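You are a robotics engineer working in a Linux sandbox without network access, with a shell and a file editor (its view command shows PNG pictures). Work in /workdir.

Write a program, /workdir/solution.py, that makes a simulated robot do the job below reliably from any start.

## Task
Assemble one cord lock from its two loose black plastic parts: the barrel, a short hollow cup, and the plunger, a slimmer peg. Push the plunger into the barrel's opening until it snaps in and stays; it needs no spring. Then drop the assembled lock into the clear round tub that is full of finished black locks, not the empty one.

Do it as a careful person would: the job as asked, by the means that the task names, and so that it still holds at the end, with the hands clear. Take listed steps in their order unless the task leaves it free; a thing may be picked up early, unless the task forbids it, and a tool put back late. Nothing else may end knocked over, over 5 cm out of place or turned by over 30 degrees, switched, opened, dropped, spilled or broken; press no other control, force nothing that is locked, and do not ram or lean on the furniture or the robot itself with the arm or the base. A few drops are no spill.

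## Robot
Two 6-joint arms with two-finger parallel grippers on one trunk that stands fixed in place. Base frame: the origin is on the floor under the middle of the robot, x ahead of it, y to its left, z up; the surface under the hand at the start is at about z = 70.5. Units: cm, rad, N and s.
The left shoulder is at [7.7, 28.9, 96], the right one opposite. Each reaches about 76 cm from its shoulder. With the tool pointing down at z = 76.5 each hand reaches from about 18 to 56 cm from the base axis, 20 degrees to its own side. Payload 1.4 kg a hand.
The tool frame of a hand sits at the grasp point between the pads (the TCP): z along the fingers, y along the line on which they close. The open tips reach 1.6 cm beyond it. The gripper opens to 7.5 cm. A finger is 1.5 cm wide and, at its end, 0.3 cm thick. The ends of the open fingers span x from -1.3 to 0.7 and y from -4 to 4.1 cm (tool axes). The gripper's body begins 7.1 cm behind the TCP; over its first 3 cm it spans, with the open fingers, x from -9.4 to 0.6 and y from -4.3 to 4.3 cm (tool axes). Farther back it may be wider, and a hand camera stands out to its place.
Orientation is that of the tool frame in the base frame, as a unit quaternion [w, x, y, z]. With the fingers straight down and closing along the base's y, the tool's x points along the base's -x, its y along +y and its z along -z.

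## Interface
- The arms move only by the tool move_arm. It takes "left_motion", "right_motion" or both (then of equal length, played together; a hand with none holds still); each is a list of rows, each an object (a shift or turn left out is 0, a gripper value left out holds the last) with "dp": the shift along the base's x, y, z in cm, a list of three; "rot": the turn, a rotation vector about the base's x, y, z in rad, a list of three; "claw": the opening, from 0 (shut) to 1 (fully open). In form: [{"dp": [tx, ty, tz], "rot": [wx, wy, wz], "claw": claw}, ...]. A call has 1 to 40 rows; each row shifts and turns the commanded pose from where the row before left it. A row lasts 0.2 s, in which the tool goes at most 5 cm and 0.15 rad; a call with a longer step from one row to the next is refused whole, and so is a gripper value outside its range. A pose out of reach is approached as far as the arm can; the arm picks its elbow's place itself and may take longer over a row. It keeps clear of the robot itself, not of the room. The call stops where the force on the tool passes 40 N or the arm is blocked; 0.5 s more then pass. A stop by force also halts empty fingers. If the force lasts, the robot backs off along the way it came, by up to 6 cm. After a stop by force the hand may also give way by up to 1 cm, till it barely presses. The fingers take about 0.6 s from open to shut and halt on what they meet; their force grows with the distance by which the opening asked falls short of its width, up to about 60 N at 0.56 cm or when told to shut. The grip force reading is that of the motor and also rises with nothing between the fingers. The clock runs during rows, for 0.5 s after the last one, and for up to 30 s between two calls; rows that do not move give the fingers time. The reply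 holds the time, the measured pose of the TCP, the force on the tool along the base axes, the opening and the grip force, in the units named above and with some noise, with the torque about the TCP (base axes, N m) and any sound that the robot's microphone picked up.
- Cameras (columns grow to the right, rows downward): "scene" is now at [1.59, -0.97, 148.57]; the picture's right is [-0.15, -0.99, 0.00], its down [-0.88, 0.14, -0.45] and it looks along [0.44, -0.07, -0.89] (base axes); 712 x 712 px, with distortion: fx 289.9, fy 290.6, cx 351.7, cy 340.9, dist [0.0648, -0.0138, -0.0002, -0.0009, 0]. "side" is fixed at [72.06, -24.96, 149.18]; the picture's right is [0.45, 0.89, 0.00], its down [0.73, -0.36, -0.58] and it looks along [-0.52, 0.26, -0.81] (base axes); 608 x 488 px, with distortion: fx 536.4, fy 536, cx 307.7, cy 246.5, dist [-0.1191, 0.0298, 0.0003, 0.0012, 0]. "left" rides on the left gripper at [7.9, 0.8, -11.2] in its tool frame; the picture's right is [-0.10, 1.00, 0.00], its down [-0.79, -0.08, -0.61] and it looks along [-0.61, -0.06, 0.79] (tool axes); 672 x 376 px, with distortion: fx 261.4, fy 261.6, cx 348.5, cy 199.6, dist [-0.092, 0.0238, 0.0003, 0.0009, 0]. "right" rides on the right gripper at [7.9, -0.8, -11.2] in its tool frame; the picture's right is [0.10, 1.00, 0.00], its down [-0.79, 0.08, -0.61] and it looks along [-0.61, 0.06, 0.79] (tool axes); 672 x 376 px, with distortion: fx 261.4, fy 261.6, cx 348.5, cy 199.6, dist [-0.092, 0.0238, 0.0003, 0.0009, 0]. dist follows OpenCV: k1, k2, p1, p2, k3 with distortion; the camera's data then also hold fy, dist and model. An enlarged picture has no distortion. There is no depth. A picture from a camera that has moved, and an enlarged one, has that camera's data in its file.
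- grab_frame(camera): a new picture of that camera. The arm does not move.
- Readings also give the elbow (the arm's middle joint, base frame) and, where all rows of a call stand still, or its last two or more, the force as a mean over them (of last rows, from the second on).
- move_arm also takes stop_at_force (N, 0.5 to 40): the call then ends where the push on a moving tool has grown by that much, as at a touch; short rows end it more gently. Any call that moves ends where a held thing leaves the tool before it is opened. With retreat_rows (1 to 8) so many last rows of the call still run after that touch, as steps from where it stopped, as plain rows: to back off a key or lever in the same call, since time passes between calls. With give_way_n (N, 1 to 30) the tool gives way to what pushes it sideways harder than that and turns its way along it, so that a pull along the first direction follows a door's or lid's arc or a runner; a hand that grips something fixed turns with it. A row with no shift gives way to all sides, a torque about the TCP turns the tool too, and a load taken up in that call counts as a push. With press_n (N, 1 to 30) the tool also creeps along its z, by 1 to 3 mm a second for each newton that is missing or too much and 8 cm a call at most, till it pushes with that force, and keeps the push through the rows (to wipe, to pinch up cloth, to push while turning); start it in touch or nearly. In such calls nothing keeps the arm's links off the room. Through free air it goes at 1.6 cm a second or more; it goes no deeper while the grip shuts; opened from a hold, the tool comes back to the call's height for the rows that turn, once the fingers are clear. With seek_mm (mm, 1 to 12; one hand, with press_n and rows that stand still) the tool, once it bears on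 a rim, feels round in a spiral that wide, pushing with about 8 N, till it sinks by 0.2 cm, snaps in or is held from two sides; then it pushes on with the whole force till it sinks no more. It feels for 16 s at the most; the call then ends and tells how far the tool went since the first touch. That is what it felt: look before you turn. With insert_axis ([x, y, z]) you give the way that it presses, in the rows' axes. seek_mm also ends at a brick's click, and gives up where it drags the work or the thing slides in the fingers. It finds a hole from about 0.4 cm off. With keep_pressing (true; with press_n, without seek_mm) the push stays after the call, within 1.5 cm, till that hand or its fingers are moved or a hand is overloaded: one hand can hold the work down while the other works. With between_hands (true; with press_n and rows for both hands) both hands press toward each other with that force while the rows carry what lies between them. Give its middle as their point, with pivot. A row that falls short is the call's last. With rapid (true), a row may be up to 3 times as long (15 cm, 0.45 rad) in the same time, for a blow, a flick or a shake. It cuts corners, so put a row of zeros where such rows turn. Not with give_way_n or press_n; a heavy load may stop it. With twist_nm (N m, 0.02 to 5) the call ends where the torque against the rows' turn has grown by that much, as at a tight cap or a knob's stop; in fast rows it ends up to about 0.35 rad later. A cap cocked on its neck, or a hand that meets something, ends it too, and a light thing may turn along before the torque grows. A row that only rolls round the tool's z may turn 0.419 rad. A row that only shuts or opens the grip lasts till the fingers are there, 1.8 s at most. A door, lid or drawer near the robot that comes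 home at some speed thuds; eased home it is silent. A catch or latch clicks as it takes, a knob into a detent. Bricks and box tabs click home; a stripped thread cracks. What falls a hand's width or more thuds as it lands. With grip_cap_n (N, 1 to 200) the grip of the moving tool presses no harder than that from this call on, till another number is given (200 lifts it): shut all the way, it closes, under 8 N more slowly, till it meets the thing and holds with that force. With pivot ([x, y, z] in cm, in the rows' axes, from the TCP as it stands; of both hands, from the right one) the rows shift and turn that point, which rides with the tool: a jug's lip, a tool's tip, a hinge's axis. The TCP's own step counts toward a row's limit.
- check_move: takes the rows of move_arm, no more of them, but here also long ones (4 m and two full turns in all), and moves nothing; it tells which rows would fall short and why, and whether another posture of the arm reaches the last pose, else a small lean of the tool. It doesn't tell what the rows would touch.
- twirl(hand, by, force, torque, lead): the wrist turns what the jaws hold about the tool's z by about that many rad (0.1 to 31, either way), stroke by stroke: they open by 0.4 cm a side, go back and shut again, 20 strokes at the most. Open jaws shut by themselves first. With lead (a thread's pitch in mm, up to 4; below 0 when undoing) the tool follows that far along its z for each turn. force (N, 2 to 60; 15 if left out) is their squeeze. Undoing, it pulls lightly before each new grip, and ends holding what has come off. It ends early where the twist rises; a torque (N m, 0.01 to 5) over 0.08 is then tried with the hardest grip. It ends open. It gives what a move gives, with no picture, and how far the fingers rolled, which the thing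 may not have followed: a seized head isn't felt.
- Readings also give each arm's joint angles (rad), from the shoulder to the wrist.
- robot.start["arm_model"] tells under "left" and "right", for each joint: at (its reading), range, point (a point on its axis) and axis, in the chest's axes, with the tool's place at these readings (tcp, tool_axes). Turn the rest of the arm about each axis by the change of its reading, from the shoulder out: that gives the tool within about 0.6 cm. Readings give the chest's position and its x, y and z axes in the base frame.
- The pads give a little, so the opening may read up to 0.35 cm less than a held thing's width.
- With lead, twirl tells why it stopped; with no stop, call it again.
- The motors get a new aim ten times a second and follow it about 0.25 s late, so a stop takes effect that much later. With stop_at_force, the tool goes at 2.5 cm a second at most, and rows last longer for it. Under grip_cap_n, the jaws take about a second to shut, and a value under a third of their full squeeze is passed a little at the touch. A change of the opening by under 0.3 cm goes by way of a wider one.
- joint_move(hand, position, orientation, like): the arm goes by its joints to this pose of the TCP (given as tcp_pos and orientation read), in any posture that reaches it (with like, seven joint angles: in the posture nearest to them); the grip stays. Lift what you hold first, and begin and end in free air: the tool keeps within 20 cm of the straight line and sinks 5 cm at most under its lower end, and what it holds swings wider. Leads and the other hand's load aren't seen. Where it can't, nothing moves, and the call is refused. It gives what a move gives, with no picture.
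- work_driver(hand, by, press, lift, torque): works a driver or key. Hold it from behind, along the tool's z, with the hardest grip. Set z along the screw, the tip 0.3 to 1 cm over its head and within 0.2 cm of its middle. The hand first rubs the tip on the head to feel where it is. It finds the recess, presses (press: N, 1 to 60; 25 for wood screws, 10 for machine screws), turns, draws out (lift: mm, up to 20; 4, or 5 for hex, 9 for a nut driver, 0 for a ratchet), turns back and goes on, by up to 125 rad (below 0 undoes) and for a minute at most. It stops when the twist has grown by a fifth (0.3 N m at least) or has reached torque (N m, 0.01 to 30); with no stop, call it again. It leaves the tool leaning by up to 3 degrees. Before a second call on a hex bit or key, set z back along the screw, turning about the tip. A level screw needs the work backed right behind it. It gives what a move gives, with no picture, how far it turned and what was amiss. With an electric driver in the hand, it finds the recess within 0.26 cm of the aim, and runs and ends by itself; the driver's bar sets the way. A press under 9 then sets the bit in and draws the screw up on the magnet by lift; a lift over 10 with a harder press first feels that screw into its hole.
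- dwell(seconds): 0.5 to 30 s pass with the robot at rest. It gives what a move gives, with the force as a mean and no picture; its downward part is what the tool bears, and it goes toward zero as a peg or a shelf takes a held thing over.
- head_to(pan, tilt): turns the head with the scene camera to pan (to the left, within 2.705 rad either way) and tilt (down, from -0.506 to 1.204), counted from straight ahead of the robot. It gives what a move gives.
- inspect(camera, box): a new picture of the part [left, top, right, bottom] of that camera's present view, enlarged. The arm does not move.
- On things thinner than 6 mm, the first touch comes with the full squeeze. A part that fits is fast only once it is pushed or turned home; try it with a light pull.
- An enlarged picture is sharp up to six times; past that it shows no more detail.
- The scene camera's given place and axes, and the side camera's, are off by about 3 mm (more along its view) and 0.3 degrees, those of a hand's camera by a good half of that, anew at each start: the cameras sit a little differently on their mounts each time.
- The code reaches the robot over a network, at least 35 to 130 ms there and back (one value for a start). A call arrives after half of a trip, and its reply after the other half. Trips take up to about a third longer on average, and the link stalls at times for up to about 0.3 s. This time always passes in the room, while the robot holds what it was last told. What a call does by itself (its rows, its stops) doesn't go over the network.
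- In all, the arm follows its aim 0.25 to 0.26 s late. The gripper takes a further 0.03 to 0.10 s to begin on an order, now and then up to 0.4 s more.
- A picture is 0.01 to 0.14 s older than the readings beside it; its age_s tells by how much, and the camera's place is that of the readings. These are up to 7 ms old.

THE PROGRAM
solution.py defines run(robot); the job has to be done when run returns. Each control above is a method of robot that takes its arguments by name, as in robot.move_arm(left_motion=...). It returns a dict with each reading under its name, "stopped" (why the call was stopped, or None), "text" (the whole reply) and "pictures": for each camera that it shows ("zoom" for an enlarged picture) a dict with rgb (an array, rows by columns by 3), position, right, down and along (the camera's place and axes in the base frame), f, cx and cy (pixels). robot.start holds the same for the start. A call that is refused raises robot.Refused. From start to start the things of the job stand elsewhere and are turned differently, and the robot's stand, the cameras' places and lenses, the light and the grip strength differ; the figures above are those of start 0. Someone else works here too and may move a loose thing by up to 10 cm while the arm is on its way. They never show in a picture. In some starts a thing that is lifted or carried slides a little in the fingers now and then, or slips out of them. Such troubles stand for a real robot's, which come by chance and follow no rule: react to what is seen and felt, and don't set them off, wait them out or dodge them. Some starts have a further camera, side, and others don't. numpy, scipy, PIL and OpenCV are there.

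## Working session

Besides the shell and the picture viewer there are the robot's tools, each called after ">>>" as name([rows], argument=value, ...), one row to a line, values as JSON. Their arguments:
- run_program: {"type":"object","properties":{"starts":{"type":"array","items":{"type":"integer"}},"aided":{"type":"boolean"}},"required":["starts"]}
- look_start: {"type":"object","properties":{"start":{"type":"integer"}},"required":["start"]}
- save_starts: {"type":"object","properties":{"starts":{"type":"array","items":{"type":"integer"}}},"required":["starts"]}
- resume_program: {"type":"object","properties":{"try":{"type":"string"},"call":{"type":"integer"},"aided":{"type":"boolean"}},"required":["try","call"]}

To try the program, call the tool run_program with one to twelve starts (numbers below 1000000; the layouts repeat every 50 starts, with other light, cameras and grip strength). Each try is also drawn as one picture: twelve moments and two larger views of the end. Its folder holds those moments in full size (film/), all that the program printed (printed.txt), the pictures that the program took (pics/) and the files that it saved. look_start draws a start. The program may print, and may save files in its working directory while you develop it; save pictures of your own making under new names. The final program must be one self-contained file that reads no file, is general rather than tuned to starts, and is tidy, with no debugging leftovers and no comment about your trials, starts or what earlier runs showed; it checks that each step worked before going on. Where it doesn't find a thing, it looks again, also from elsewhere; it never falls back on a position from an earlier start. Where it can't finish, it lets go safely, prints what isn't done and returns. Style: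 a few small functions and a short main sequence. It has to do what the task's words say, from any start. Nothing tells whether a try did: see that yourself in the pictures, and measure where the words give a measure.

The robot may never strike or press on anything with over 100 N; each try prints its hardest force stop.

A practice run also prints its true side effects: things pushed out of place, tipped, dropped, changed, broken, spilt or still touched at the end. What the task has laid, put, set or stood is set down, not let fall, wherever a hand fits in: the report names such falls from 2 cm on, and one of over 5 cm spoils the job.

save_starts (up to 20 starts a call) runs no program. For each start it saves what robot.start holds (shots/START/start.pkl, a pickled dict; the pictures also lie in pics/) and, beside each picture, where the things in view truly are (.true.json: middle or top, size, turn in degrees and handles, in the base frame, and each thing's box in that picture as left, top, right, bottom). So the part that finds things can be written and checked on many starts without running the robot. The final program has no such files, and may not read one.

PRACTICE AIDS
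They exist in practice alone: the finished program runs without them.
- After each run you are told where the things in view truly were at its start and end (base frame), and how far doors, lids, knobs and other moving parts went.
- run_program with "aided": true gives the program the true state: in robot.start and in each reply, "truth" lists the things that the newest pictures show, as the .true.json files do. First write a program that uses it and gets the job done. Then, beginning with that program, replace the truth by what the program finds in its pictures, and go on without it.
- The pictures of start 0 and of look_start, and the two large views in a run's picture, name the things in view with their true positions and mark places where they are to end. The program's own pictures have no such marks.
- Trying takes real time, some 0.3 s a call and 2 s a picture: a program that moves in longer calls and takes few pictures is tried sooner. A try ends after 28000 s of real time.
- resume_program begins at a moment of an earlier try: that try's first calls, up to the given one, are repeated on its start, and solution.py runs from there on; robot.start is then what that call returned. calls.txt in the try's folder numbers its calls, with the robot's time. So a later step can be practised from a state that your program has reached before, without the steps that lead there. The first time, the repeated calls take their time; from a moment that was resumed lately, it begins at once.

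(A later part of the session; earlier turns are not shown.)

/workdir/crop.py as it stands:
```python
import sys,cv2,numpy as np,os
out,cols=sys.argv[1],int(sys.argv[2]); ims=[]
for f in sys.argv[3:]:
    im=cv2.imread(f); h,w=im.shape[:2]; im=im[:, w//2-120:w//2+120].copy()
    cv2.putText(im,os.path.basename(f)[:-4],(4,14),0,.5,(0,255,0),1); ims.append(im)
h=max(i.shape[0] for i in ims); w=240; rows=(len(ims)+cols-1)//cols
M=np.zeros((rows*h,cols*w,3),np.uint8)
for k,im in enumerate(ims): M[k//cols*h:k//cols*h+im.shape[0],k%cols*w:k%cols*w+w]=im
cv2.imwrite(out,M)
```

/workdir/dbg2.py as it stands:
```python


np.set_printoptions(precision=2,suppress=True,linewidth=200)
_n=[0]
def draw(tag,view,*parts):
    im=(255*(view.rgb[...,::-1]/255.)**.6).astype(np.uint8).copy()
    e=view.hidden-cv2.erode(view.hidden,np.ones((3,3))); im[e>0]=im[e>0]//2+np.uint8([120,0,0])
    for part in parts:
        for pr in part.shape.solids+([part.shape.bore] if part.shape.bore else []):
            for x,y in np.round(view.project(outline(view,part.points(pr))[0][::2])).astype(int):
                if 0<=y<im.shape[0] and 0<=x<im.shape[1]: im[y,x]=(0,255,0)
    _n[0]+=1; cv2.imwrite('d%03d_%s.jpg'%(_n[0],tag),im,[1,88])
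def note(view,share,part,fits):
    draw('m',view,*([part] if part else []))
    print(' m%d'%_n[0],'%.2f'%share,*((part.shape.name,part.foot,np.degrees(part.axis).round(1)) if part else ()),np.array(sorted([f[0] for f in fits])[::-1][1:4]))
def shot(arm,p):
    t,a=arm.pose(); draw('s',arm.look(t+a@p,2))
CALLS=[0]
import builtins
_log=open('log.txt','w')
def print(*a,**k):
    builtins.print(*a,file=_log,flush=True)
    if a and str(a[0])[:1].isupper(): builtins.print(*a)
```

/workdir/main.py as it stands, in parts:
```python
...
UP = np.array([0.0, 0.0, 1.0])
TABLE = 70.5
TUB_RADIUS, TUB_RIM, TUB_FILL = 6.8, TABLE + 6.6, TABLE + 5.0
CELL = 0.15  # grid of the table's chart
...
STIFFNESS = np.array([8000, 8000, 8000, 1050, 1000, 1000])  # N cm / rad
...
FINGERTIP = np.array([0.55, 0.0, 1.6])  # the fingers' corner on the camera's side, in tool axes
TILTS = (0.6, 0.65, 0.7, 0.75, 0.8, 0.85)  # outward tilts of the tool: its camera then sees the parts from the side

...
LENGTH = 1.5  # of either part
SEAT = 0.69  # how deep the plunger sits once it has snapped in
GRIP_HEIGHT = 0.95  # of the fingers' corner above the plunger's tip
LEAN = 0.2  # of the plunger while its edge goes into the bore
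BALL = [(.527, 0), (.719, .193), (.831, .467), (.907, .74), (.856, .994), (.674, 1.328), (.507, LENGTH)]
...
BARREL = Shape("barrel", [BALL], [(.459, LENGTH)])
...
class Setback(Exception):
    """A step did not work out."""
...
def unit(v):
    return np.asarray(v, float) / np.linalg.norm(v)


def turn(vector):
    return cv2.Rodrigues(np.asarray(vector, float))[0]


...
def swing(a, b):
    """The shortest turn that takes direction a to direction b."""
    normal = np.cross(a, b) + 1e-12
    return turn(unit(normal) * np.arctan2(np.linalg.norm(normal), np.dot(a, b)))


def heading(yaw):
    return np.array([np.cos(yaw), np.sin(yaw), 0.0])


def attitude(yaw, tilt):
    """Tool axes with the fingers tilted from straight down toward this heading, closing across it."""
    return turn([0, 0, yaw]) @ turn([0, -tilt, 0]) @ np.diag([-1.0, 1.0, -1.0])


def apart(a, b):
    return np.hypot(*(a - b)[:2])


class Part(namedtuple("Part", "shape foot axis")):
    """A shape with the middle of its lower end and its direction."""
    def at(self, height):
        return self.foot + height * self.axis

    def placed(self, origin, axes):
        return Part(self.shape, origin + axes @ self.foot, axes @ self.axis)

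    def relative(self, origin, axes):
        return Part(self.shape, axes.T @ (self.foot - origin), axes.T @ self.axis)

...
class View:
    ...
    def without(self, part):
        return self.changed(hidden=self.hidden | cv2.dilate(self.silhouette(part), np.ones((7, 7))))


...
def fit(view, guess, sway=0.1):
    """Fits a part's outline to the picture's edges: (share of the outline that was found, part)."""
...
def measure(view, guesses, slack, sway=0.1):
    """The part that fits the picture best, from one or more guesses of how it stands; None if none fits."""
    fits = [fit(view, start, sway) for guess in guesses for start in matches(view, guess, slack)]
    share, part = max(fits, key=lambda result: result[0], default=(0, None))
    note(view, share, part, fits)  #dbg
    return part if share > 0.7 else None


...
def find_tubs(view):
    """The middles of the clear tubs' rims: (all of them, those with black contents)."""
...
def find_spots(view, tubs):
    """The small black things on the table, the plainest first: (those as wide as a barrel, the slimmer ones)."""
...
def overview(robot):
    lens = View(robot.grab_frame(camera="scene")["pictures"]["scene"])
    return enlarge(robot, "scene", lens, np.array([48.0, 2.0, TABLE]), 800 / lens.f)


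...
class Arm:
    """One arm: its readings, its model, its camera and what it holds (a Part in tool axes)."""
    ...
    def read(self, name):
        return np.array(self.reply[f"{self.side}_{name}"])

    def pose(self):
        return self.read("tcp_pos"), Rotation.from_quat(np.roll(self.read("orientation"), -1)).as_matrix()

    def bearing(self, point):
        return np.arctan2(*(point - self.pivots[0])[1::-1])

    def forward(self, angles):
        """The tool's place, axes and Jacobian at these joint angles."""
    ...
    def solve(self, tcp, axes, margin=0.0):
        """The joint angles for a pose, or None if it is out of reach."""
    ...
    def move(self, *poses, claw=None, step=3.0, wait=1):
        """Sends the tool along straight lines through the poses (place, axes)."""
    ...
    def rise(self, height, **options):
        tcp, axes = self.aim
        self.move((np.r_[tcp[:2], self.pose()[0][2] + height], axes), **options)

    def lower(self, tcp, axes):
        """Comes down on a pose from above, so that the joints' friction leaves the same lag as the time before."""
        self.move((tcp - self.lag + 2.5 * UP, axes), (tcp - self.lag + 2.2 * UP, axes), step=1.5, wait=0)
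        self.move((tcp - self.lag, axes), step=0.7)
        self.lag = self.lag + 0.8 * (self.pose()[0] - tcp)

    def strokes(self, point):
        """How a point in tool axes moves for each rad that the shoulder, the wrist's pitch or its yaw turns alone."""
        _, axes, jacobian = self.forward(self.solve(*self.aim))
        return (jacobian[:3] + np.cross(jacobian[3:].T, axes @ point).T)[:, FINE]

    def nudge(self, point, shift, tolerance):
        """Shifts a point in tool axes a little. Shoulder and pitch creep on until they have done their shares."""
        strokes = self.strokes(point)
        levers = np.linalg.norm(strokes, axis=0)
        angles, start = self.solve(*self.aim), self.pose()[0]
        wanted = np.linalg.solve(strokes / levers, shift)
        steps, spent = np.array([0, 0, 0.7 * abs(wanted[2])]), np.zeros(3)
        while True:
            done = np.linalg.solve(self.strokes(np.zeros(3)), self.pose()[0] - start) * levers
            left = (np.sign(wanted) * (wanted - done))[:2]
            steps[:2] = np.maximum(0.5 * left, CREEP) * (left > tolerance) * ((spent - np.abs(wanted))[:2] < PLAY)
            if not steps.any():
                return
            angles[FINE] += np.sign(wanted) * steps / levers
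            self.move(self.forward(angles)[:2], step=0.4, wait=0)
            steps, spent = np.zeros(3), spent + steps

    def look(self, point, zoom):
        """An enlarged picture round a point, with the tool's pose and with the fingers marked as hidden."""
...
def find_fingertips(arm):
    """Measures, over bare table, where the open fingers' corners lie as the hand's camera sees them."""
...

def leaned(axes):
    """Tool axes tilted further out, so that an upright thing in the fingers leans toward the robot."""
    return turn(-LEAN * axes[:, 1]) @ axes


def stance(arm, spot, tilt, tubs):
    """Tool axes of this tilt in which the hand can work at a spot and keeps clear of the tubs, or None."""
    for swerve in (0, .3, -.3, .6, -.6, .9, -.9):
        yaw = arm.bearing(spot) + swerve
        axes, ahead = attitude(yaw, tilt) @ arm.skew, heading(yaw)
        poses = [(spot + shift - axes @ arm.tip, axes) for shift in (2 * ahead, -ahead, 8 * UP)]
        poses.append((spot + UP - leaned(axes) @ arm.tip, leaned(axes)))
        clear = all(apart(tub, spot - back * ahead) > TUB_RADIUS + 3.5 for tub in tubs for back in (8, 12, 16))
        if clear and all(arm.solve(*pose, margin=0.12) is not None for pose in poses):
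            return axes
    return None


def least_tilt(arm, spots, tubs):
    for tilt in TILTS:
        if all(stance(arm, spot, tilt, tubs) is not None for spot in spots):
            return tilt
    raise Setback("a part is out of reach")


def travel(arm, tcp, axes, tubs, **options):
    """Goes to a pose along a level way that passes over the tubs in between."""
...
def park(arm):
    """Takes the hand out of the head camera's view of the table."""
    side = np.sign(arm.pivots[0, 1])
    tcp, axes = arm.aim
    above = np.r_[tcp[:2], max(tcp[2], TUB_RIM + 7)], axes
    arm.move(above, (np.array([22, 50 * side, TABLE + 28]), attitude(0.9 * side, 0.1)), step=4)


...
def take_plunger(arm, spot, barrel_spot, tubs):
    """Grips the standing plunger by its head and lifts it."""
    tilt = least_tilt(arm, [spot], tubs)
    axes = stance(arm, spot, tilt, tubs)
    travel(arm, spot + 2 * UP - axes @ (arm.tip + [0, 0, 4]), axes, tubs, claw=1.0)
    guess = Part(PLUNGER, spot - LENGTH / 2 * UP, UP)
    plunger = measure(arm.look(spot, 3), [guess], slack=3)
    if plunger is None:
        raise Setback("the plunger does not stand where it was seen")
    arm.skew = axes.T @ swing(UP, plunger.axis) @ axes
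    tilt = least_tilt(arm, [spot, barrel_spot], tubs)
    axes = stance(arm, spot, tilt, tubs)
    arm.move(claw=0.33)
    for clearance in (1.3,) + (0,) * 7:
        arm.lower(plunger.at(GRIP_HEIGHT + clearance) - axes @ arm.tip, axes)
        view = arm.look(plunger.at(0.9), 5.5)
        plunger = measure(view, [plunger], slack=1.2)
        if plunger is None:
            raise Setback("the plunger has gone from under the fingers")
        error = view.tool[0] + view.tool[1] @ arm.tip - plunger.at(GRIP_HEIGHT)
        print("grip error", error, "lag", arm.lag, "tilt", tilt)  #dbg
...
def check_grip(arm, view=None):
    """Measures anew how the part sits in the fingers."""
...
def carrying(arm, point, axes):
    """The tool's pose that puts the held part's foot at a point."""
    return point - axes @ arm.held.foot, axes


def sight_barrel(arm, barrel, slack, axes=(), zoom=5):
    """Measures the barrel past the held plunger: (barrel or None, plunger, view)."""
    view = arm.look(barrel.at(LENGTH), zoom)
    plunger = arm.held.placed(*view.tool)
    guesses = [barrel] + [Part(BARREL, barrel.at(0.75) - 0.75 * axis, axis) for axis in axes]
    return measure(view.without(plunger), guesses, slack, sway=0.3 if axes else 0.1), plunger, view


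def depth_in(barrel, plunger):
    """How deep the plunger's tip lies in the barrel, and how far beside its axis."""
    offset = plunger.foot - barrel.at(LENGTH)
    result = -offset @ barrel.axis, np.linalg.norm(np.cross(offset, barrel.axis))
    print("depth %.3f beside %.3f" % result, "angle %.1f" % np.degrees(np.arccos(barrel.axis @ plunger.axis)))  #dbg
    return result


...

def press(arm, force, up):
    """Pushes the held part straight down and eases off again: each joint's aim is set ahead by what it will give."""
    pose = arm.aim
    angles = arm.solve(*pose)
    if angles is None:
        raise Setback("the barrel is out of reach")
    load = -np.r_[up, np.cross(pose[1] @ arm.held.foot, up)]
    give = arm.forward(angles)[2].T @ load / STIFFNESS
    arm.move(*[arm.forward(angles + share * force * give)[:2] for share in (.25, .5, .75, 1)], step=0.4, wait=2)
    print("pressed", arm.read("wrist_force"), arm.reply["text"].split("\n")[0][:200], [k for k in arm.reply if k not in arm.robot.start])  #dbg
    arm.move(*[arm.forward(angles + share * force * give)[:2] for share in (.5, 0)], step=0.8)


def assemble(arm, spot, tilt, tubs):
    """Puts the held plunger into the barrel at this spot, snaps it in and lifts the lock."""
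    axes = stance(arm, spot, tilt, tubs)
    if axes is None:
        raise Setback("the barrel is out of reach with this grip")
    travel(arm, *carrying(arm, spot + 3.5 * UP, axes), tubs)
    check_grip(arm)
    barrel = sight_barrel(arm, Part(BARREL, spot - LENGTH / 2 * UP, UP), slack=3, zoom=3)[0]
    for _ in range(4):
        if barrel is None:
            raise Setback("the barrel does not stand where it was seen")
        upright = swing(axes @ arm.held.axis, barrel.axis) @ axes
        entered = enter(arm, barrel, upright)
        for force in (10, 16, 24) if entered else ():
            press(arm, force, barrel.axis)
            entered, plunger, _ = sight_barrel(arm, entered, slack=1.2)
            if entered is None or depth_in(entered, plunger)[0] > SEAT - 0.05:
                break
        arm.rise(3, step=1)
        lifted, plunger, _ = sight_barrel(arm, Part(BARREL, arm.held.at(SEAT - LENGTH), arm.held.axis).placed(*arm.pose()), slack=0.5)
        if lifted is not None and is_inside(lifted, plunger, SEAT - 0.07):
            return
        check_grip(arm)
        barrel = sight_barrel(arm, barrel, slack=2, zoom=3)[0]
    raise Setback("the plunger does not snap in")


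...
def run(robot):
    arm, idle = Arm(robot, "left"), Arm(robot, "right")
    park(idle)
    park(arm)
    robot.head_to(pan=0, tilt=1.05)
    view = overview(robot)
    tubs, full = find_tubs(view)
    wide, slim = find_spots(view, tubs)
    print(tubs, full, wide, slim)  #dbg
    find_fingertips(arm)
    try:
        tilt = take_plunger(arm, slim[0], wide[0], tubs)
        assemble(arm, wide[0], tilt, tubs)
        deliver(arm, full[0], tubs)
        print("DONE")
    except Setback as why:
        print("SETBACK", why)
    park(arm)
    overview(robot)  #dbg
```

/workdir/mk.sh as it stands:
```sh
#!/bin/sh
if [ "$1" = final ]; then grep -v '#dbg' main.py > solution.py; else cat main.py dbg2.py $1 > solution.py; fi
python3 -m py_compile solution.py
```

```bash
cd /workdir; python3 - <<'EOF'
s=open('main.py').read()
s=s.replace("TILTS = (0.6, 0.65, 0.7, 0.75, 0.8, 0.85)","TILTS = (0.6, 0.65, 0.7, 0.75, 0.8, 0.85, 0.9, 0.95)")
a=s.index('def leaned'); b=s.index('def least_tilt')
s=s[:a]+'''def stance(arm, spot, tilt, tubs):
    """Tool axes of this tilt in which the hand can work at a spot and keeps clear of the tubs, or None."""
    for swerve in (0, .3, -.3, .6, -.6, .9, -.9):
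        yaw = arm.bearing(spot) + swerve
        axes, ahead = attitude(yaw, tilt) @ arm.skew, heading(yaw)
        poses = [(spot + shift - axes @ arm.tip, axes) for shift in (0.9 * ahead, -ahead, 8 * UP)]
        clear = all(apart(tub, spot - back * ahead) > TUB_RADIUS + 3.5 for tub in tubs for back in (8, 12, 16))
        if clear and all(arm.solve(*pose, margin=0.08) is not None for pose in poses):
            return axes
    return None


'''+s[b:]
s=s.replace('''    tilt = least_tilt(arm, [spot, barrel_spot], tubs)
    axes = stance(arm, spot, tilt, tubs)
''','''    tilt = least_tilt(arm, [plunger.at(GRIP_HEIGHT), barrel_spot], tubs)
    axes = stance(arm, plunger.at(GRIP_HEIGHT), tilt, tubs)
''')
a=s.index('def depth_in'); b=s.index('def press')
s=s[:a]+'''def depth_in(barrel, plunger, view):
    """How deep the plunger's tip lies in the barrel; 0 if it lies beside it."""
    offset, sight = plunger.foot - barrel.at(LENGTH), unit(plunger.foot - view.eye)
    side = unit(np.cross(sight, barrel.axis))
    depth, far, aside = np.linalg.solve(np.transpose([-barrel.axis, sight, side]), offset)
    print("depth %.3f far %.3f aside %.3f" % (depth, far, aside), "angle %.1f" % np.degrees(np.arccos(barrel.axis @ plunger.axis)))  #dbg
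    return depth if abs(far) < 0.4 and abs(aside) < 0.12 else 0


def sight_depth(arm, barrel, slack=1.2):
    """Looks how deep the held plunger is in the barrel: (depth, barrel or None)."""
    barrel, view = sight_barrel(arm, barrel, slack)
    return 0 if barrel is None else depth_in(barrel, arm.held.placed(*view.tool), view), barrel


def leaned(arm, barrel, upright):
    """Tool axes tilted further out, so that the upright plunger leans, as far as the table and the wrist allow."""
    room = STEEPEST - np.arccos(-upright[:, 2] @ barrel.axis)
    for lean in np.linspace(np.clip(room, 0, LEAN), 0, 4):
        axes = turn(-lean * upright[:, 1]) @ upright
        if arm.solve(*carrying(arm, barrel.at(LENGTH), axes), margin=0.08) is not None:
            print("lean", lean)  #dbg
            return axes
    raise Setback("the barrel is out of reach with this grip")


def line_up(arm, barrel, axes, offset):
    """Brings the plunger's tip onto the arc on which the wrist's pitch alone takes it into the bore.

    Gives the barrel and the way from the tip to the bore. The aim lies by offset beyond the bore's middle.
    """
    outward = unit(np.cross(axes[:, 1], barrel.axis))
    arm.lower(*carrying(arm, barrel.at(LENGTH + 0.9) + 0.7 * outward, axes))
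    for _ in range(40):
        barrel, view = sight_barrel(arm, barrel, slack=1.2)
        if barrel is None:
            raise Setback("the barrel has gone from under the plunger")
        check_grip(arm, view.without(barrel))
        way = unit(arm.strokes(arm.held.foot)[:, 1])
        side = unit(np.cross(way, UP))
        miss = barrel.at(LENGTH) + offset * outward - arm.held.placed(*view.tool).foot
        ahead = miss @ barrel.axis / (way @ barrel.axis)
        rest = miss - ahead * way
        print("entry ahead %.3f radial %.3f side %.3f" % (ahead, rest @ outward, rest @ side), "calls", CALLS[0], arm.held.foot)  #dbg
        in_line = ahead < 0.8 and abs(rest @ outward) < 0.1
        if in_line and abs(rest @ side) < 0.04:
            return barrel, ahead * way
        arm.nudge(arm.held.foot, rest @ side * side if in_line else miss - 0.55 * way, np.array([0.07, 0.2]))
    raise Setback("the plunger does not come to rest over the bore")


def insert(arm, barrel, axes, offset):
    """One go at putting the plunger's tip into the bore, setting it upright there and snapping it in."""
    upright = swing(axes @ arm.held.axis, barrel.axis) @ axes
    barrel, way = line_up(arm, barrel, leaned(arm, barrel, upright), offset)
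    up = barrel.axis
    arm.nudge(arm.held.foot, way - 0.4 * unit(arm.strokes(arm.held.foot)[:, 1]) / unit(arm.strokes(arm.held.foot)[:, 1])[2], np.array([np.inf, 0.05]))
    depth, barrel = sight_depth(arm, barrel)
    if depth < 0.12:
        return
    straighten = swing(arm.pose()[1] @ arm.held.axis, up)
    arm.move(carrying(arm, arm.held.placed(*arm.aim).foot - 0.3 * up, straighten @ arm.aim[1]), step=0.25)
    for force in (12, 18, 26):
        depth, barrel = sight_depth(arm, barrel)
        if depth < 0.25 or (force > 12 and depth > SEAT - 0.04):
            return
        press(arm, force, up)


'''+s[b:]
s=s.replace('''def sight_barrel(arm, barrel, slack, axes=(), zoom=5):
    """Measures the barrel past the held plunger: (barrel or None, plunger, view)."""
    view = arm.look(barrel.at(LENGTH), zoom)
    plunger = arm.held.placed(*view.tool)
    guesses = [barrel] + [Part(BARREL, barrel.at(0.75) - 0.75 * axis, axis) for axis in axes]
    return measure(view.without(plunger), guesses, slack, sway=0.3 if axes else 0.1), plunger, view
''','''def sight_barrel(arm, barrel, slack, zoom=5):
    """Measures the barrel past the held plunger: (barrel or None, view)."""
    view = arm.look(barrel.at(LENGTH), zoom)
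    return measure(view.without(arm.held.placed(*view.tool)), [barrel], slack), view
''')
s=s.replace("LEAN = 0.2 ","STEEPEST = 1.0  # with more tilt the camera comes too near the table\nLEAN = 0.2 ")
a=s.index('def assemble'); b=s.index('def run')
s=s[:a]+'''def holds_lock(arm):
    """Whether the barrel hangs on the held plunger, fully seated."""
    barrel = Part(BARREL, arm.held.at(SEAT - LENGTH), arm.held.axis).placed(*arm.pose())
    return sight_depth(arm, barrel, slack=0.5)[0] > SEAT - 0.06


def assemble(arm, spot, tilt, tubs):
    """Puts the held plunger into the barrel at this spot, snaps it in and lifts the lock."""
    axes = stance(arm, spot, tilt, tubs)
    if axes is None:
        raise Setback("the barrel is out of reach with this grip")
    travel(arm, *carrying(arm, spot + 3.5 * UP, axes), tubs)
    barrel = Part(BARREL, spot - LENGTH / 2 * UP, UP)
    for offset in (0, 0, -0.15, 0.15, 0, -0.25, 0.25, 0):
        barrel = sight_barrel(arm, barrel, slack=3, zoom=3)[0]
        if barrel is None:
            raise Setback("the barrel does not stand where it was seen")
        insert(arm, barrel, axes, offset)
        arm.rise(3, step=0.7)
        check_grip(arm)
        if holds_lock(arm):
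            return
        print("MISS", offset)  #dbg
    raise Setback("the plunger does not snap in")


def deliver(arm, tub, tubs):
    """Carries the lock over the tub, lowers it onto the finished locks and lets go."""
    bottom = arm.held.at(SEAT - LENGTH)
    spot = np.r_[tub[:2], TUB_FILL + 2]
    axes = stance(arm, spot, least_tilt(arm, [spot], []), [])
    travel(arm, tub + 2.5 * UP - axes @ bottom, axes, tubs)
    full = find_tubs(overview(arm.robot))
    print("tubs again", full)  #dbg
    for z in (TUB_FILL+1, TUB_FILL, TUB_FILL-1, TUB_FILL-2):  #dbg
        arm.move((np.r_[tub[:2], z] - axes @ bottom, axes), step=1)  #dbg
        shot(arm, bottom)  #dbg
        print("Z", z, arm.held.placed(*arm.pose()).at(SEAT - LENGTH), arm.read("wrist_force"))  #dbg
    arm.move(claw=0.4, wait=4)
    shot(arm, bottom)  #dbg
    arm.held = None
    arm.rise(8, step=2)


'''+s[b:]
s=s.replace('''    print(tubs, full, wide, slim)  #dbg
''','')
s=s.replace('''arm.read("wrist_force"), arm.reply["text"].split("\\n")[0][:200], [k for k in arm.reply if k not in arm.robot.start])''','''force, arm.read("wrist_force"), [k for k in arm.reply if k not in arm.robot.start], [l for l in arm.reply["text"].split("\\n") if "sound" in l.lower() or "click" in l.lower()])''')
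open('main.py','w').write(s)
EOF
./mk.sh
```

```text
(no output)
```

>>> run_program(starts=[4,1])

```text
start 4: the program ran to its end; ended at 73 s after 73 calls; force stops 0; side effects: plunger is still touched; picture: runs/021_start4/film.png
truly, at the start (base frame, cm): lock barrel middle [36.3, 8.5, 71.2], turned -168.0 degrees; tub of cord locks middle [31.3, -12.5, 73.8], turned -119.0 degrees; empty clear tub middle [56.2, -15.5, 73.8], turned -90.0 degrees; bag of springs middle [35.4, -40.2, 71.7]; lock plunger middle [54.5, 0.0, 71.2], turned -90.0 degrees; kitchen scale tare button middle [56.9, -39.0, 72.4], slid to -0.0 (shut 0.0, open 0.2); kitchen scale middle [65.5, -33.5, 71.4], turned -90.0 degrees
truly, at the end (base frame, cm): lock barrel middle [21.3, 48.7, 95.9], turned -77.0 degrees; tub of cord locks middle [31.3, -12.5, 73.8], turned -119.0 degrees; lock plunger middle [21.6, 49.0, 96.6], turned -9.0 degrees; bag of springs middle [35.4, -40.2, 71.7]; tally count key middle [40.6, -62.7, 72.6], slid to -0.0 (shut 0.0, open 0.2); tally counter middle [42.0, -63.5, 71.5], turned -90.0 degrees; kitchen scale tare button middle [56.9, -39.0, 72.4], slid to -0.0 (shut 0.0, open 0.2)
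truly, parts that move: kitchen scale tare button slides from 0 (shut) to 2 (open) mm: -0 at the start, -0 to -0 on the way, -0 at the end; tally count key slides from 0 (shut) to 2 (open) mm: -0 at the start, -0 to -0 on the way, -0 at the end; tally reset key slides from 0 (shut) to 2 (open) mm: -0 at the start, -0 to -0 on the way, -0 at the end; lock spring coils slides from 0 (shut) to 7 (open) mm: 0 at the start, 0 to 0 on the way, 0 at the end
MISS 0
SETBACK the part has turned in the fingers

start 1: the program ran to its end; ended at 66 s after 51 calls; force stops 0; side effects: plunger is still touched; picture: runs/021_start1/film.png
truly, at the start (base frame, cm): lock barrel middle [66.6, 3.7, 71.2], turned 132.0 degrees; tub of cord locks middle [41.3, -19.6, 73.8], turned -46.0 degrees; bag of springs middle [45.4, -45.2, 71.7]; empty clear tub middle [66.2, -20.5, 73.8], turned -90.0 degrees; lock plunger middle [64.5, -5.0, 71.2], turned -90.0 degrees
truly, at the end (base frame, cm): lock barrel middle [21.3, 48.2, 95.7], turned -168.0 degrees; tub of cord locks middle [41.3, -19.6, 73.8], turned -46.0 degrees; lock plunger middle [21.6, 48.7, 96.2], turned -17.0 degrees; bag of springs middle [45.4, -45.2, 71.7]; tally count key middle [50.6, -67.7, 72.6], slid to -0.0 (shut 0.0, open 0.2); tally reset key middle [51.8, -69.9, 72.6], slid to -0.0 (shut 0.0, open 0.2); tally counter middle [52.0, -68.5, 71.5], turned -90.0 degrees
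truly, parts that move: tally count key slides from 0 (shut) to 2 (open) mm: -0 at the start, -0 to -0 on the way, -0 at the end; tally reset key slides from 0 (shut) to 2 (open) mm: -0 at the start, -0 to -0 on the way, -0 at the end; kitchen scale tare button slides from 0 (shut) to 2 (open) mm: -0 at the start, -0 to -0 on the way, -0 at the end; lock spring coils slides from 0 (shut) to 7 (open) mm: 0 at the start, 0 to 0 on the way, 0 at the end
SETBACK the arm stopped: stopped in row 37 (left hand): the arm was blocked; the commanded pose is now the measured one
```

```bash
cd /workdir; for d in runs/021*; do echo $d; grep -v '^ ' $d/log.txt | grep -v '^spot' | cut -c1-130; done
```

```text
runs/021_start1
tip [-0.13 -0.01  0.01] 0.005342369871332006
grip error [ 0.11 -0.15  1.4 ] lag [0.04 0.01 0.48] tilt 0.9
grip error [ 0.21 -0.19  0.63] lag [ 0.21 -0.14  0.96] tilt 0.9
grip error [-0.26  0.11 -0.33] lag [ 0.02 -0.07  0.73] tilt 0.9
grip error [-0.27  0.11 -0.18] lag [-0.09 -0.02  0.62] tilt 0.9
grip error [-0.12 -0.01  0.04] lag [-0.09 -0.06  0.64] tilt 0.9
lean 0.11822391160192114
entry ahead 1.128 radial 0.073 side 0.378 calls 20 [1.12 0.   2.14]
entry ahead 0.584 radial -0.071 side 0.003 calls 23 [1.12 0.   2.15]
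depth 0.534 far -0.120 aside 0.018 angle 1.4
depth 0.571 far -0.097 aside -0.024 angle 0.2
SETBACK the arm stopped: stopped in row 37 (left hand): the arm was blocked; the commanded pose is now the measured one
runs/021_start4
tip [ 0.08  0.08 -0.1 ] 0.0009278797921910137
grip error [-0.15  0.04  1.42] lag [-0.12  0.01  0.5 ] tilt 0.6
grip error [-0.08 -0.01  0.1 ] lag [-0.08  0.03  0.56] tilt 0.6
lean 0.2
entry ahead 0.694 radial -0.194 side -0.089 calls 14 [1.24 0.06 2.25]
entry ahead 0.586 radial -0.152 side -0.008 calls 24 [1.2  0.05 2.35]
entry ahead 0.556 radial 0.019 side 0.009 calls 26 [1.2  0.05 2.35]
depth 0.302 far -0.453 aside 0.201 angle 6.5
MISS 0
lean 0.2
entry ahead 1.263 radial 0.374 side -0.049 calls 34 [1.24 0.06 2.26]
entry ahead 0.645 radial -0.095 side -0.012 calls 36 [1.21 0.05 2.34]
depth 0.608 far -0.062 aside 0.001 angle 7.7
depth 0.588 far 0.019 aside -0.006 angle 1.6
pressed 12 [ 0.3 -0.2 12. ] ['left_mean force', 'right_mean force', "left joints allow a turn about the tool's z of", 'heard'] []
depth 0.701 far -0.045 aside 0.003 angle 0.9
SETBACK the part has turned in the fingers
```

```bash
cd /workdir; python3 - <<'EOF'
s=open('main.py').read()
a=s.index('def depth_in'); b=s.index('def leaned')
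s=s[:a]+'''def sight_depth(arm, barrel, slack=1.2):
    """Looks how deep the held plunger is in the barrel, 0 if it is not in it: (depth, barrel or None)."""
    barrel, view = sight_barrel(arm, barrel, slack)
    if barrel is None:
        return 0, None
    share, plunger = fit(view.without(barrel), arm.held.placed(*view.tool), sway=0.03)
    axis, sight = unit(barrel.axis + plunger.axis), unit(plunger.foot - view.eye)
    gap = plunger.at(LENGTH) - barrel.at(LENGTH / 2)
    height, far, aside = np.linalg.solve(np.transpose([axis, sight, unit(np.cross(sight, axis))]), gap)
    draw('d', view.without(barrel), plunger)  #dbg
    print("depth %.3f far %.3f aside %.3f share %.2f" % (1.5 * LENGTH - height, far, aside, share), "angle %.1f" % np.degrees(np.arccos(barrel.axis @ plunger.axis)), plunger.relative(*view.tool).at(LENGTH) - arm.held.at(LENGTH))  #dbg
    return 1.5 * LENGTH - height if share > 0.5 and abs(far) < 0.45 and abs(aside) < 0.15 else 0, barrel


'''+s[b:]
a=s.index('def insert'); b=s.index('def holds_lock')
s=s[:a]+'''def press(arm, force, up):
    """Pushes the held part straight down and eases off again: each joint's aim is set ahead by what it will give."""
    angles = arm.angles()
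    _, axes, jacobian = arm.forward(angles)
    give = -force * jacobian.T @ np.r_[up, np.cross(axes @ arm.held.foot, up)] / STIFFNESS
    try:
        arm.move(*[arm.forward(angles + share * give)[:2] for share in (.25, .5, .75, 1)], step=0.5, wait=2)
        print("pressed", force, arm.read("wrist_force"), arm.reply.get("heard"))  #dbg
        arm.move(*[arm.forward(angles + share * give)[:2] for share in (.5, 0)], step=1)
    except Setback:  # the arm gave up pushing by itself and rests where it is
        print("press stopped", arm.reply["stopped"], arm.reply.get("heard"))  #dbg
        pass


def insert(arm, barrel, axes, offset):
    """One go at putting the plunger's tip into the bore, setting it upright there and snapping it in."""
    upright = swing(axes @ arm.held.axis, barrel.axis) @ axes
    barrel, way, ahead = line_up(arm, barrel, leaned(arm, barrel, upright), offset)
    up = barrel.axis
    arm.nudge(arm.held.foot, (ahead - 0.35 / way[2]) * way, np.array([np.inf, 0.05]))
    depth, barrel = sight_depth(arm, barrel)
    if depth < 0.12:
        return
    straighten = swing(arm.pose()[1] @ arm.held.axis, up)
    arm.move(carrying(arm, arm.held.placed(*arm.aim).foot - 0.3 * up, straighten @ arm.aim[1]), step=0.25)
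    depth, barrel = sight_depth(arm, barrel)
    for force in (8, 13, 20):
        if depth > 0.25:
            press(arm, force, up)
            depth, barrel = sight_depth(arm, barrel)
        if depth > SEAT - 0.04:
            return


'''+s[b:]
s=s.replace("return barrel, ahead * way","return barrel, way, ahead").replace("in_line = ahead < 0.8 and","in_line = ahead < 0.6 and").replace("miss - 0.55 * way, np.array([0.07, 0.2])","miss - 0.42 * way, np.array([0.07, 0.15])")
s=s.replace("Gives the barrel and the way from the tip to the bore.","Gives the barrel, the arc's direction and the distance along it.")
s=s.replace('''        arm.rise(3, step=0.7)
        check_grip(arm)
        if holds_lock(arm):
            return
''','''        arm.rise(3, step=0.7)
        if holds_lock(arm):
            return
        check_grip(arm)
''')
s=s.replace('''    def strokes(self, point):''','''    def angles(self):
        """The joint angles of the commanded pose."""
        angles = self.solve(*self.aim)
        if angles is None:
            raise Setback("the hand is at the end of its reach")
        return angles

    def strokes(self, point):''')
s=s.replace("self.forward(self.solve(*self.aim))","self.forward(self.angles())").replace("angles, start = self.solve(*self.aim), self.pose()[0]","angles, start = self.angles(), self.pose()[0]")
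open('main.py','w').write(s)
EOF
./mk.sh
```

```text
(no output)
```

>>> run_program(starts=[4,1])

```text
start 4: the program ran to its end; ended at 72 s after 70 calls; force stops 0; side effects: none; picture: runs/022_start4/film.png
truly, at the start (base frame, cm): lock barrel middle [36.3, 8.5, 71.2], turned -168.0 degrees; tub of cord locks middle [31.3, -12.5, 73.8], turned -119.0 degrees; empty clear tub middle [56.2, -15.5, 73.8], turned -90.0 degrees; bag of springs middle [35.4, -40.2, 71.7]; lock plunger middle [54.5, 0.0, 71.2], turned -90.0 degrees; kitchen scale tare button middle [56.9, -39.0, 72.4], slid to -0.0 (shut 0.0, open 0.2); kitchen scale middle [65.5, -33.5, 71.4], turned -90.0 degrees
truly, at the end (base frame, cm): lock barrel middle [31.6, -12.5, 74.8], turned 167.0 degrees; tub of cord locks middle [31.3, -12.5, 73.8], turned -119.0 degrees; bag of springs middle [35.4, -40.2, 71.7]; tally count key middle [40.6, -62.7, 72.6], slid to -0.0 (shut 0.0, open 0.2); tally counter middle [42.0, -63.5, 71.5], turned -90.0 degrees; lock plunger middle [31.6, -12.5, 75.7], turned -120.0 degrees; kitchen scale tare button middle [56.9, -39.0, 72.4], slid to -0.0 (shut 0.0, open 0.2)
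truly, parts that move: kitchen scale tare button slides from 0 (shut) to 2 (open) mm: -0 at the start, -0 to -0 on the way, -0 at the end; tally count key slides from 0 (shut) to 2 (open) mm: -0 at the start, -0 to -0 on the way, -0 at the end; tally reset key slides from 0 (shut) to 2 (open) mm: -0 at the start, -0 to -0 on the way, -0 at the end; lock spring coils slides from 0 (shut) to 7 (open) mm: 0 at the start, 0 to 0 on the way, 0 at the end
Z 76.5 [ 30.44 -12.46  77.02] [ 0.7 -0.6  1.7]
Z 75.5 [ 30.49 -12.52  75.99] [ 0.7 -1.   1.4]
Z 74.5 [ 30.64 -12.79  75.28] [-0.2  0.3  3. ]
Z 73.5 [ 30.8  -13.07  74.6 ] [-0.6 -0.6  3.4]
DONE

start 1: the program ran to its end; ended at 82 s after 74 calls; force stops 0; side effects: none; picture: runs/022_start1/film.png
truly, at the start (base frame, cm): lock barrel middle [66.6, 3.7, 71.2], turned 132.0 degrees; tub of cord locks middle [41.3, -19.6, 73.8], turned -46.0 degrees; bag of springs middle [45.4, -45.2, 71.7]; empty clear tub middle [66.2, -20.5, 73.8], turned -90.0 degrees; lock plunger middle [64.5, -5.0, 71.2], turned -90.0 degrees
truly, at the end (base frame, cm): lock barrel middle [41.6, -18.3, 75.1], turned 89.0 degrees; tub of cord locks middle [41.3, -19.6, 73.8], turned -46.0 degrees; bag of springs middle [45.4, -45.2, 71.7]; tally count key middle [50.6, -67.7, 72.6], slid to -0.0 (shut 0.0, open 0.2); tally reset key middle [51.8, -69.9, 72.6], slid to -0.0 (shut 0.0, open 0.2); tally counter middle [52.0, -68.5, 71.5], turned -90.0 degrees; lock plunger middle [42.0, -18.5, 75.7], turned -121.0 degrees
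truly, parts that move: tally count key slides from 0 (shut) to 2 (open) mm: -0 at the start, -0 to -0 on the way, -0 at the end; tally reset key slides from 0 (shut) to 2 (open) mm: -0 at the start, -0 to -0 on the way, -0 at the end; kitchen scale tare button slides from 0 (shut) to 2 (open) mm: -0 at the start, -0 to -0 on the way, -0 at the end; lock spring coils slides from 0 (shut) to 7 (open) mm: 0 at the start, 0 to 0 on the way, 0 at the end
Z 76.5 [ 41.22 -20.01  77.46] [0.3 1.  1.6]
Z 75.5 [ 41.15 -19.98  76.29] [ 0.4 -0.2  1.7]
Z 74.5 [ 41.3 -20.1  75.6] [ 0.1 -0.3  1.8]
Z 73.5 [ 41.45 -20.35  74.96] [ 0.1 -0.2  2.7]
DONE
```

```bash
cd /workdir; for d in runs/022*; do echo $d; grep -v '^ ' $d/log.txt | grep -v '^spot' | grep -v '^grip' | cut -c1-150; done
```

```text
runs/022_start1
tip [-0.13 -0.01  0.01] 0.005359808858570361
lean 0.12010172751673975
entry ahead 1.277 radial 0.229 side 0.358 calls 20 [1.02 0.   2.24]
entry ahead 0.213 radial -0.015 side 0.079 calls 26 [1.02 0.   2.25]
entry ahead 0.210 radial 0.002 side 0.072 calls 27 [1.02 0.01 2.25]
entry ahead 0.079 radial -0.026 side -0.013 calls 28 [1.02 0.   2.25]
depth 0.456 far -0.077 aside -0.041 share 0.90 angle 1.8 [-0.02 -0.    0.02]
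depth 0.567 far 0.002 aside -0.039 share 0.68 angle 0.5 [-0.03 -0.    0.05]
pressed 8 [-4.6  0.8  9.4] snap
depth 0.695 far -0.017 aside 0.031 share 0.57 angle 0.4 [-0.01 -0.03  0.01]
depth 0.694 far -0.025 aside 0.020 share 0.55 angle 0.4 [-0.01 -0.02  0.01]
tubs again ([array([ 40.95, -19.8 ,  77.1 ]), array([ 66. , -20.7,  77.1])], [array([ 40.95, -19.8 ,  77.1 ])])
Z 76.5 [ 41.22 -20.01  77.46] [0.3 1.  1.6]
Z 75.5 [ 41.15 -19.98  76.29] [ 0.4 -0.2  1.7]
Z 74.5 [ 41.3 -20.1  75.6] [ 0.1 -0.3  1.8]
Z 73.5 [ 41.45 -20.35  74.96] [ 0.1 -0.2  2.7]
DONE
runs/022_start4
tip [ 0.08  0.08 -0.1 ] 0.0009387169471637632
lean 0.2
entry ahead 0.939 radial 0.035 side -0.144 calls 18 [1.41 0.05 2.1 ]
entry ahead 0.203 radial -0.190 side -0.002 calls 21 [1.41 0.05 2.14]
entry ahead 0.147 radial -0.019 side -0.012 calls 27 [1.42 0.05 2.12]
depth 0.396 far -0.179 aside 0.022 share 1.00 angle 6.8 [-0.  0.  0.]
depth 0.463 far -0.177 aside -0.007 share 1.00 angle 0.5 [ 0.02  0.   -0.03]
pressed 8 [-0.2 -0.5  4.5] snap
depth 0.720 far -0.248 aside 0.002 share 0.72 angle 0.8 [ 0.01  0.01 -0.02]
depth 0.713 far -0.151 aside 0.003 share 0.72 angle 0.2 [ 0.01  0.   -0.01]
tubs again ([array([ 55.05, -15.45,  77.1 ]), array([ 30.3 , -12.45,  77.1 ])], [array([ 30.3 , -12.45,  77.1 ])])
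Z 76.5 [ 30.44 -12.46  77.02] [ 0.7 -0.6  1.7]
Z 75.5 [ 30.49 -12.52  75.99] [ 0.7 -1.   1.4]
Z 74.5 [ 30.64 -12.79  75.28] [-0.2  0.3  3. ]
Z 73.5 [ 30.8  -13.07  74.6 ] [-0.6 -0.6  3.4]
DONE
```

View /workdir/runs/022_start1/film.png

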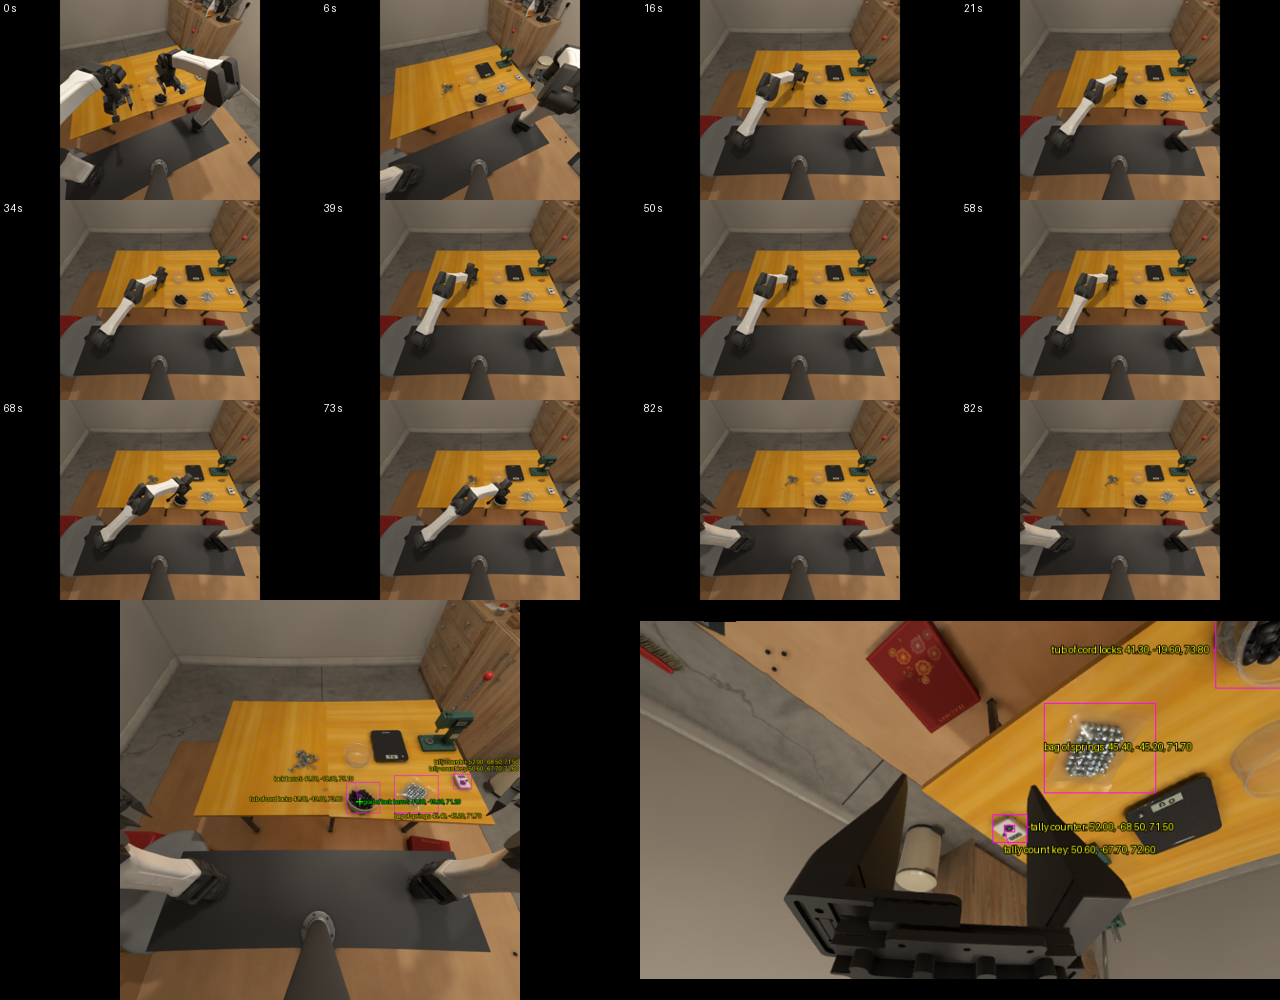

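```bash
cd /workdir; python3 crop.py v/a.png 6 $(ls runs/022_start1/d*.jpg | tail -9) $(ls runs/022_start4/d*.jpg | tail -9)
```

```text
(no output)
```

View /workdir/v/a.png

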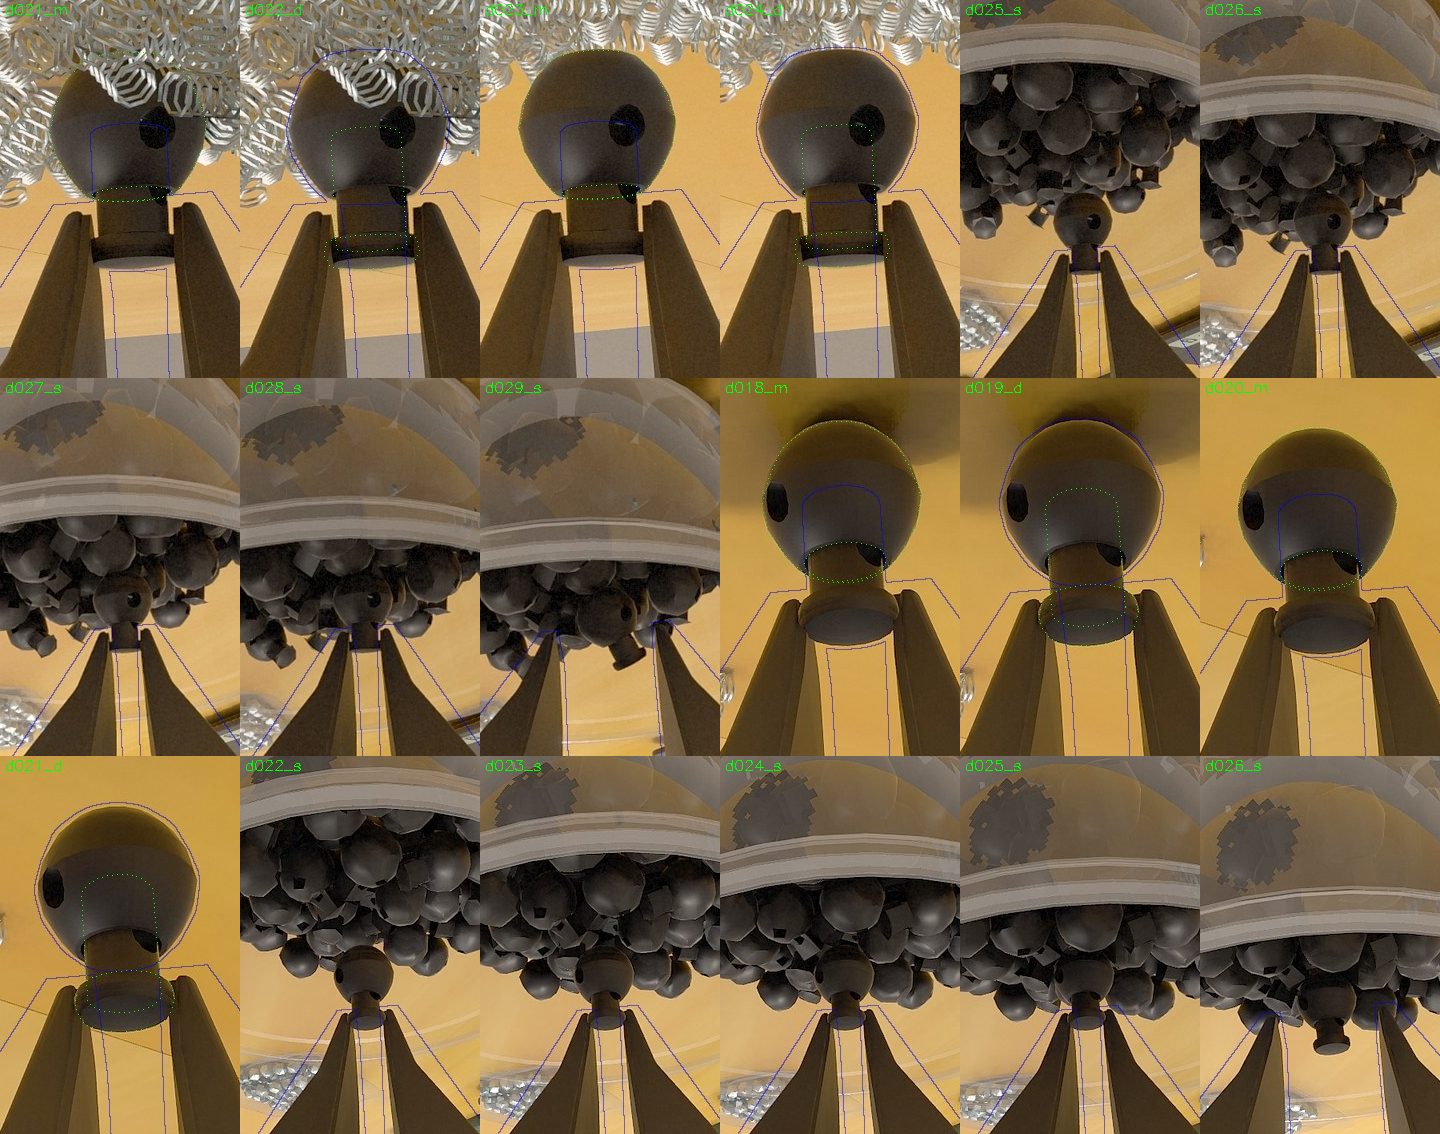

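```bash
cd /workdir; python3 - <<'EOF'
s=open('main.py').read()
s=s.replace("TABLE + 6.6, TABLE + 5.0","TABLE + 6.6, TABLE + 3.8")
s=s.replace('''    share, plunger = fit(view.without(barrel), arm.held.placed(*view.tool), sway=0.03)
''','''    share, plunger = fit(view.without(barrel), arm.held.placed(*view.tool), sway=0.03)
''').replace("if share > 0.5 and abs(far)","if share > 0.3 and abs(far)")
a=s.index('def deliver'); 
s=s[:a]+'''def deliver(arm, tub, tubs):
    """Carries the lock over the tub, lowers it onto the finished locks and lets go."""
    bottom = arm.held.at(SEAT - LENGTH)
    spot = np.r_[tub[:2], TUB_FILL + 2]
    axes = stance(arm, spot, least_tilt(arm, [spot], []), [])
    travel(arm, tub + 2.5 * UP - axes @ bottom, axes, tubs)
    full = find_tubs(overview(arm.robot))[1]
    print("tubs again", full, tub)  #dbg
    if not any(apart(tub, other) < 2 for other in full):
        raise Setback("the tub is not under the hand")
    if arm.read("gripper_width") < 0.4:
        arm.held = None
        raise Setback("the lock has slipped from the fingers")
    arm.move((np.r_[tub[:2], TUB_FILL] - axes @ bottom, axes), step=1)
    shot(arm, bottom)  #dbg
    arm.move(claw=0.4, wait=4)
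    shot(arm, bottom)  #dbg
    arm.held = None
    arm.rise(8, step=2)


def run(robot):
    arm, idle = Arm(robot, "left"), Arm(robot, "right")
    park(idle)
    robot.head_to(pan=0, tilt=1.05)
    find_fingertips(arm)
    locked = False
    for attempt in range(4):
        try:
            park(arm)
            view = overview(robot)
            tubs, full = find_tubs(view)
            wide, slim = find_spots(view, tubs)
            if arm.held is None:
                if not slim or not wide or locked:
                    raise Setback("not found")
                tilt = take_plunger(arm, slim[0], wide[0], tubs)
            if not locked:
                assemble(arm, wide[0], tilt, tubs)
                locked = True
            deliver(arm, full[0], tubs)
            print("DONE")
            break
        except Setback as why:
            print("SETBACK", why, arm.reply["time_s"])
            arm.rise(3, step=1)
    park(arm)
    overview(robot)  #dbg
'''
open('main.py','w').write(s)
EOF
./mk.sh
```

```text
(no output)
```

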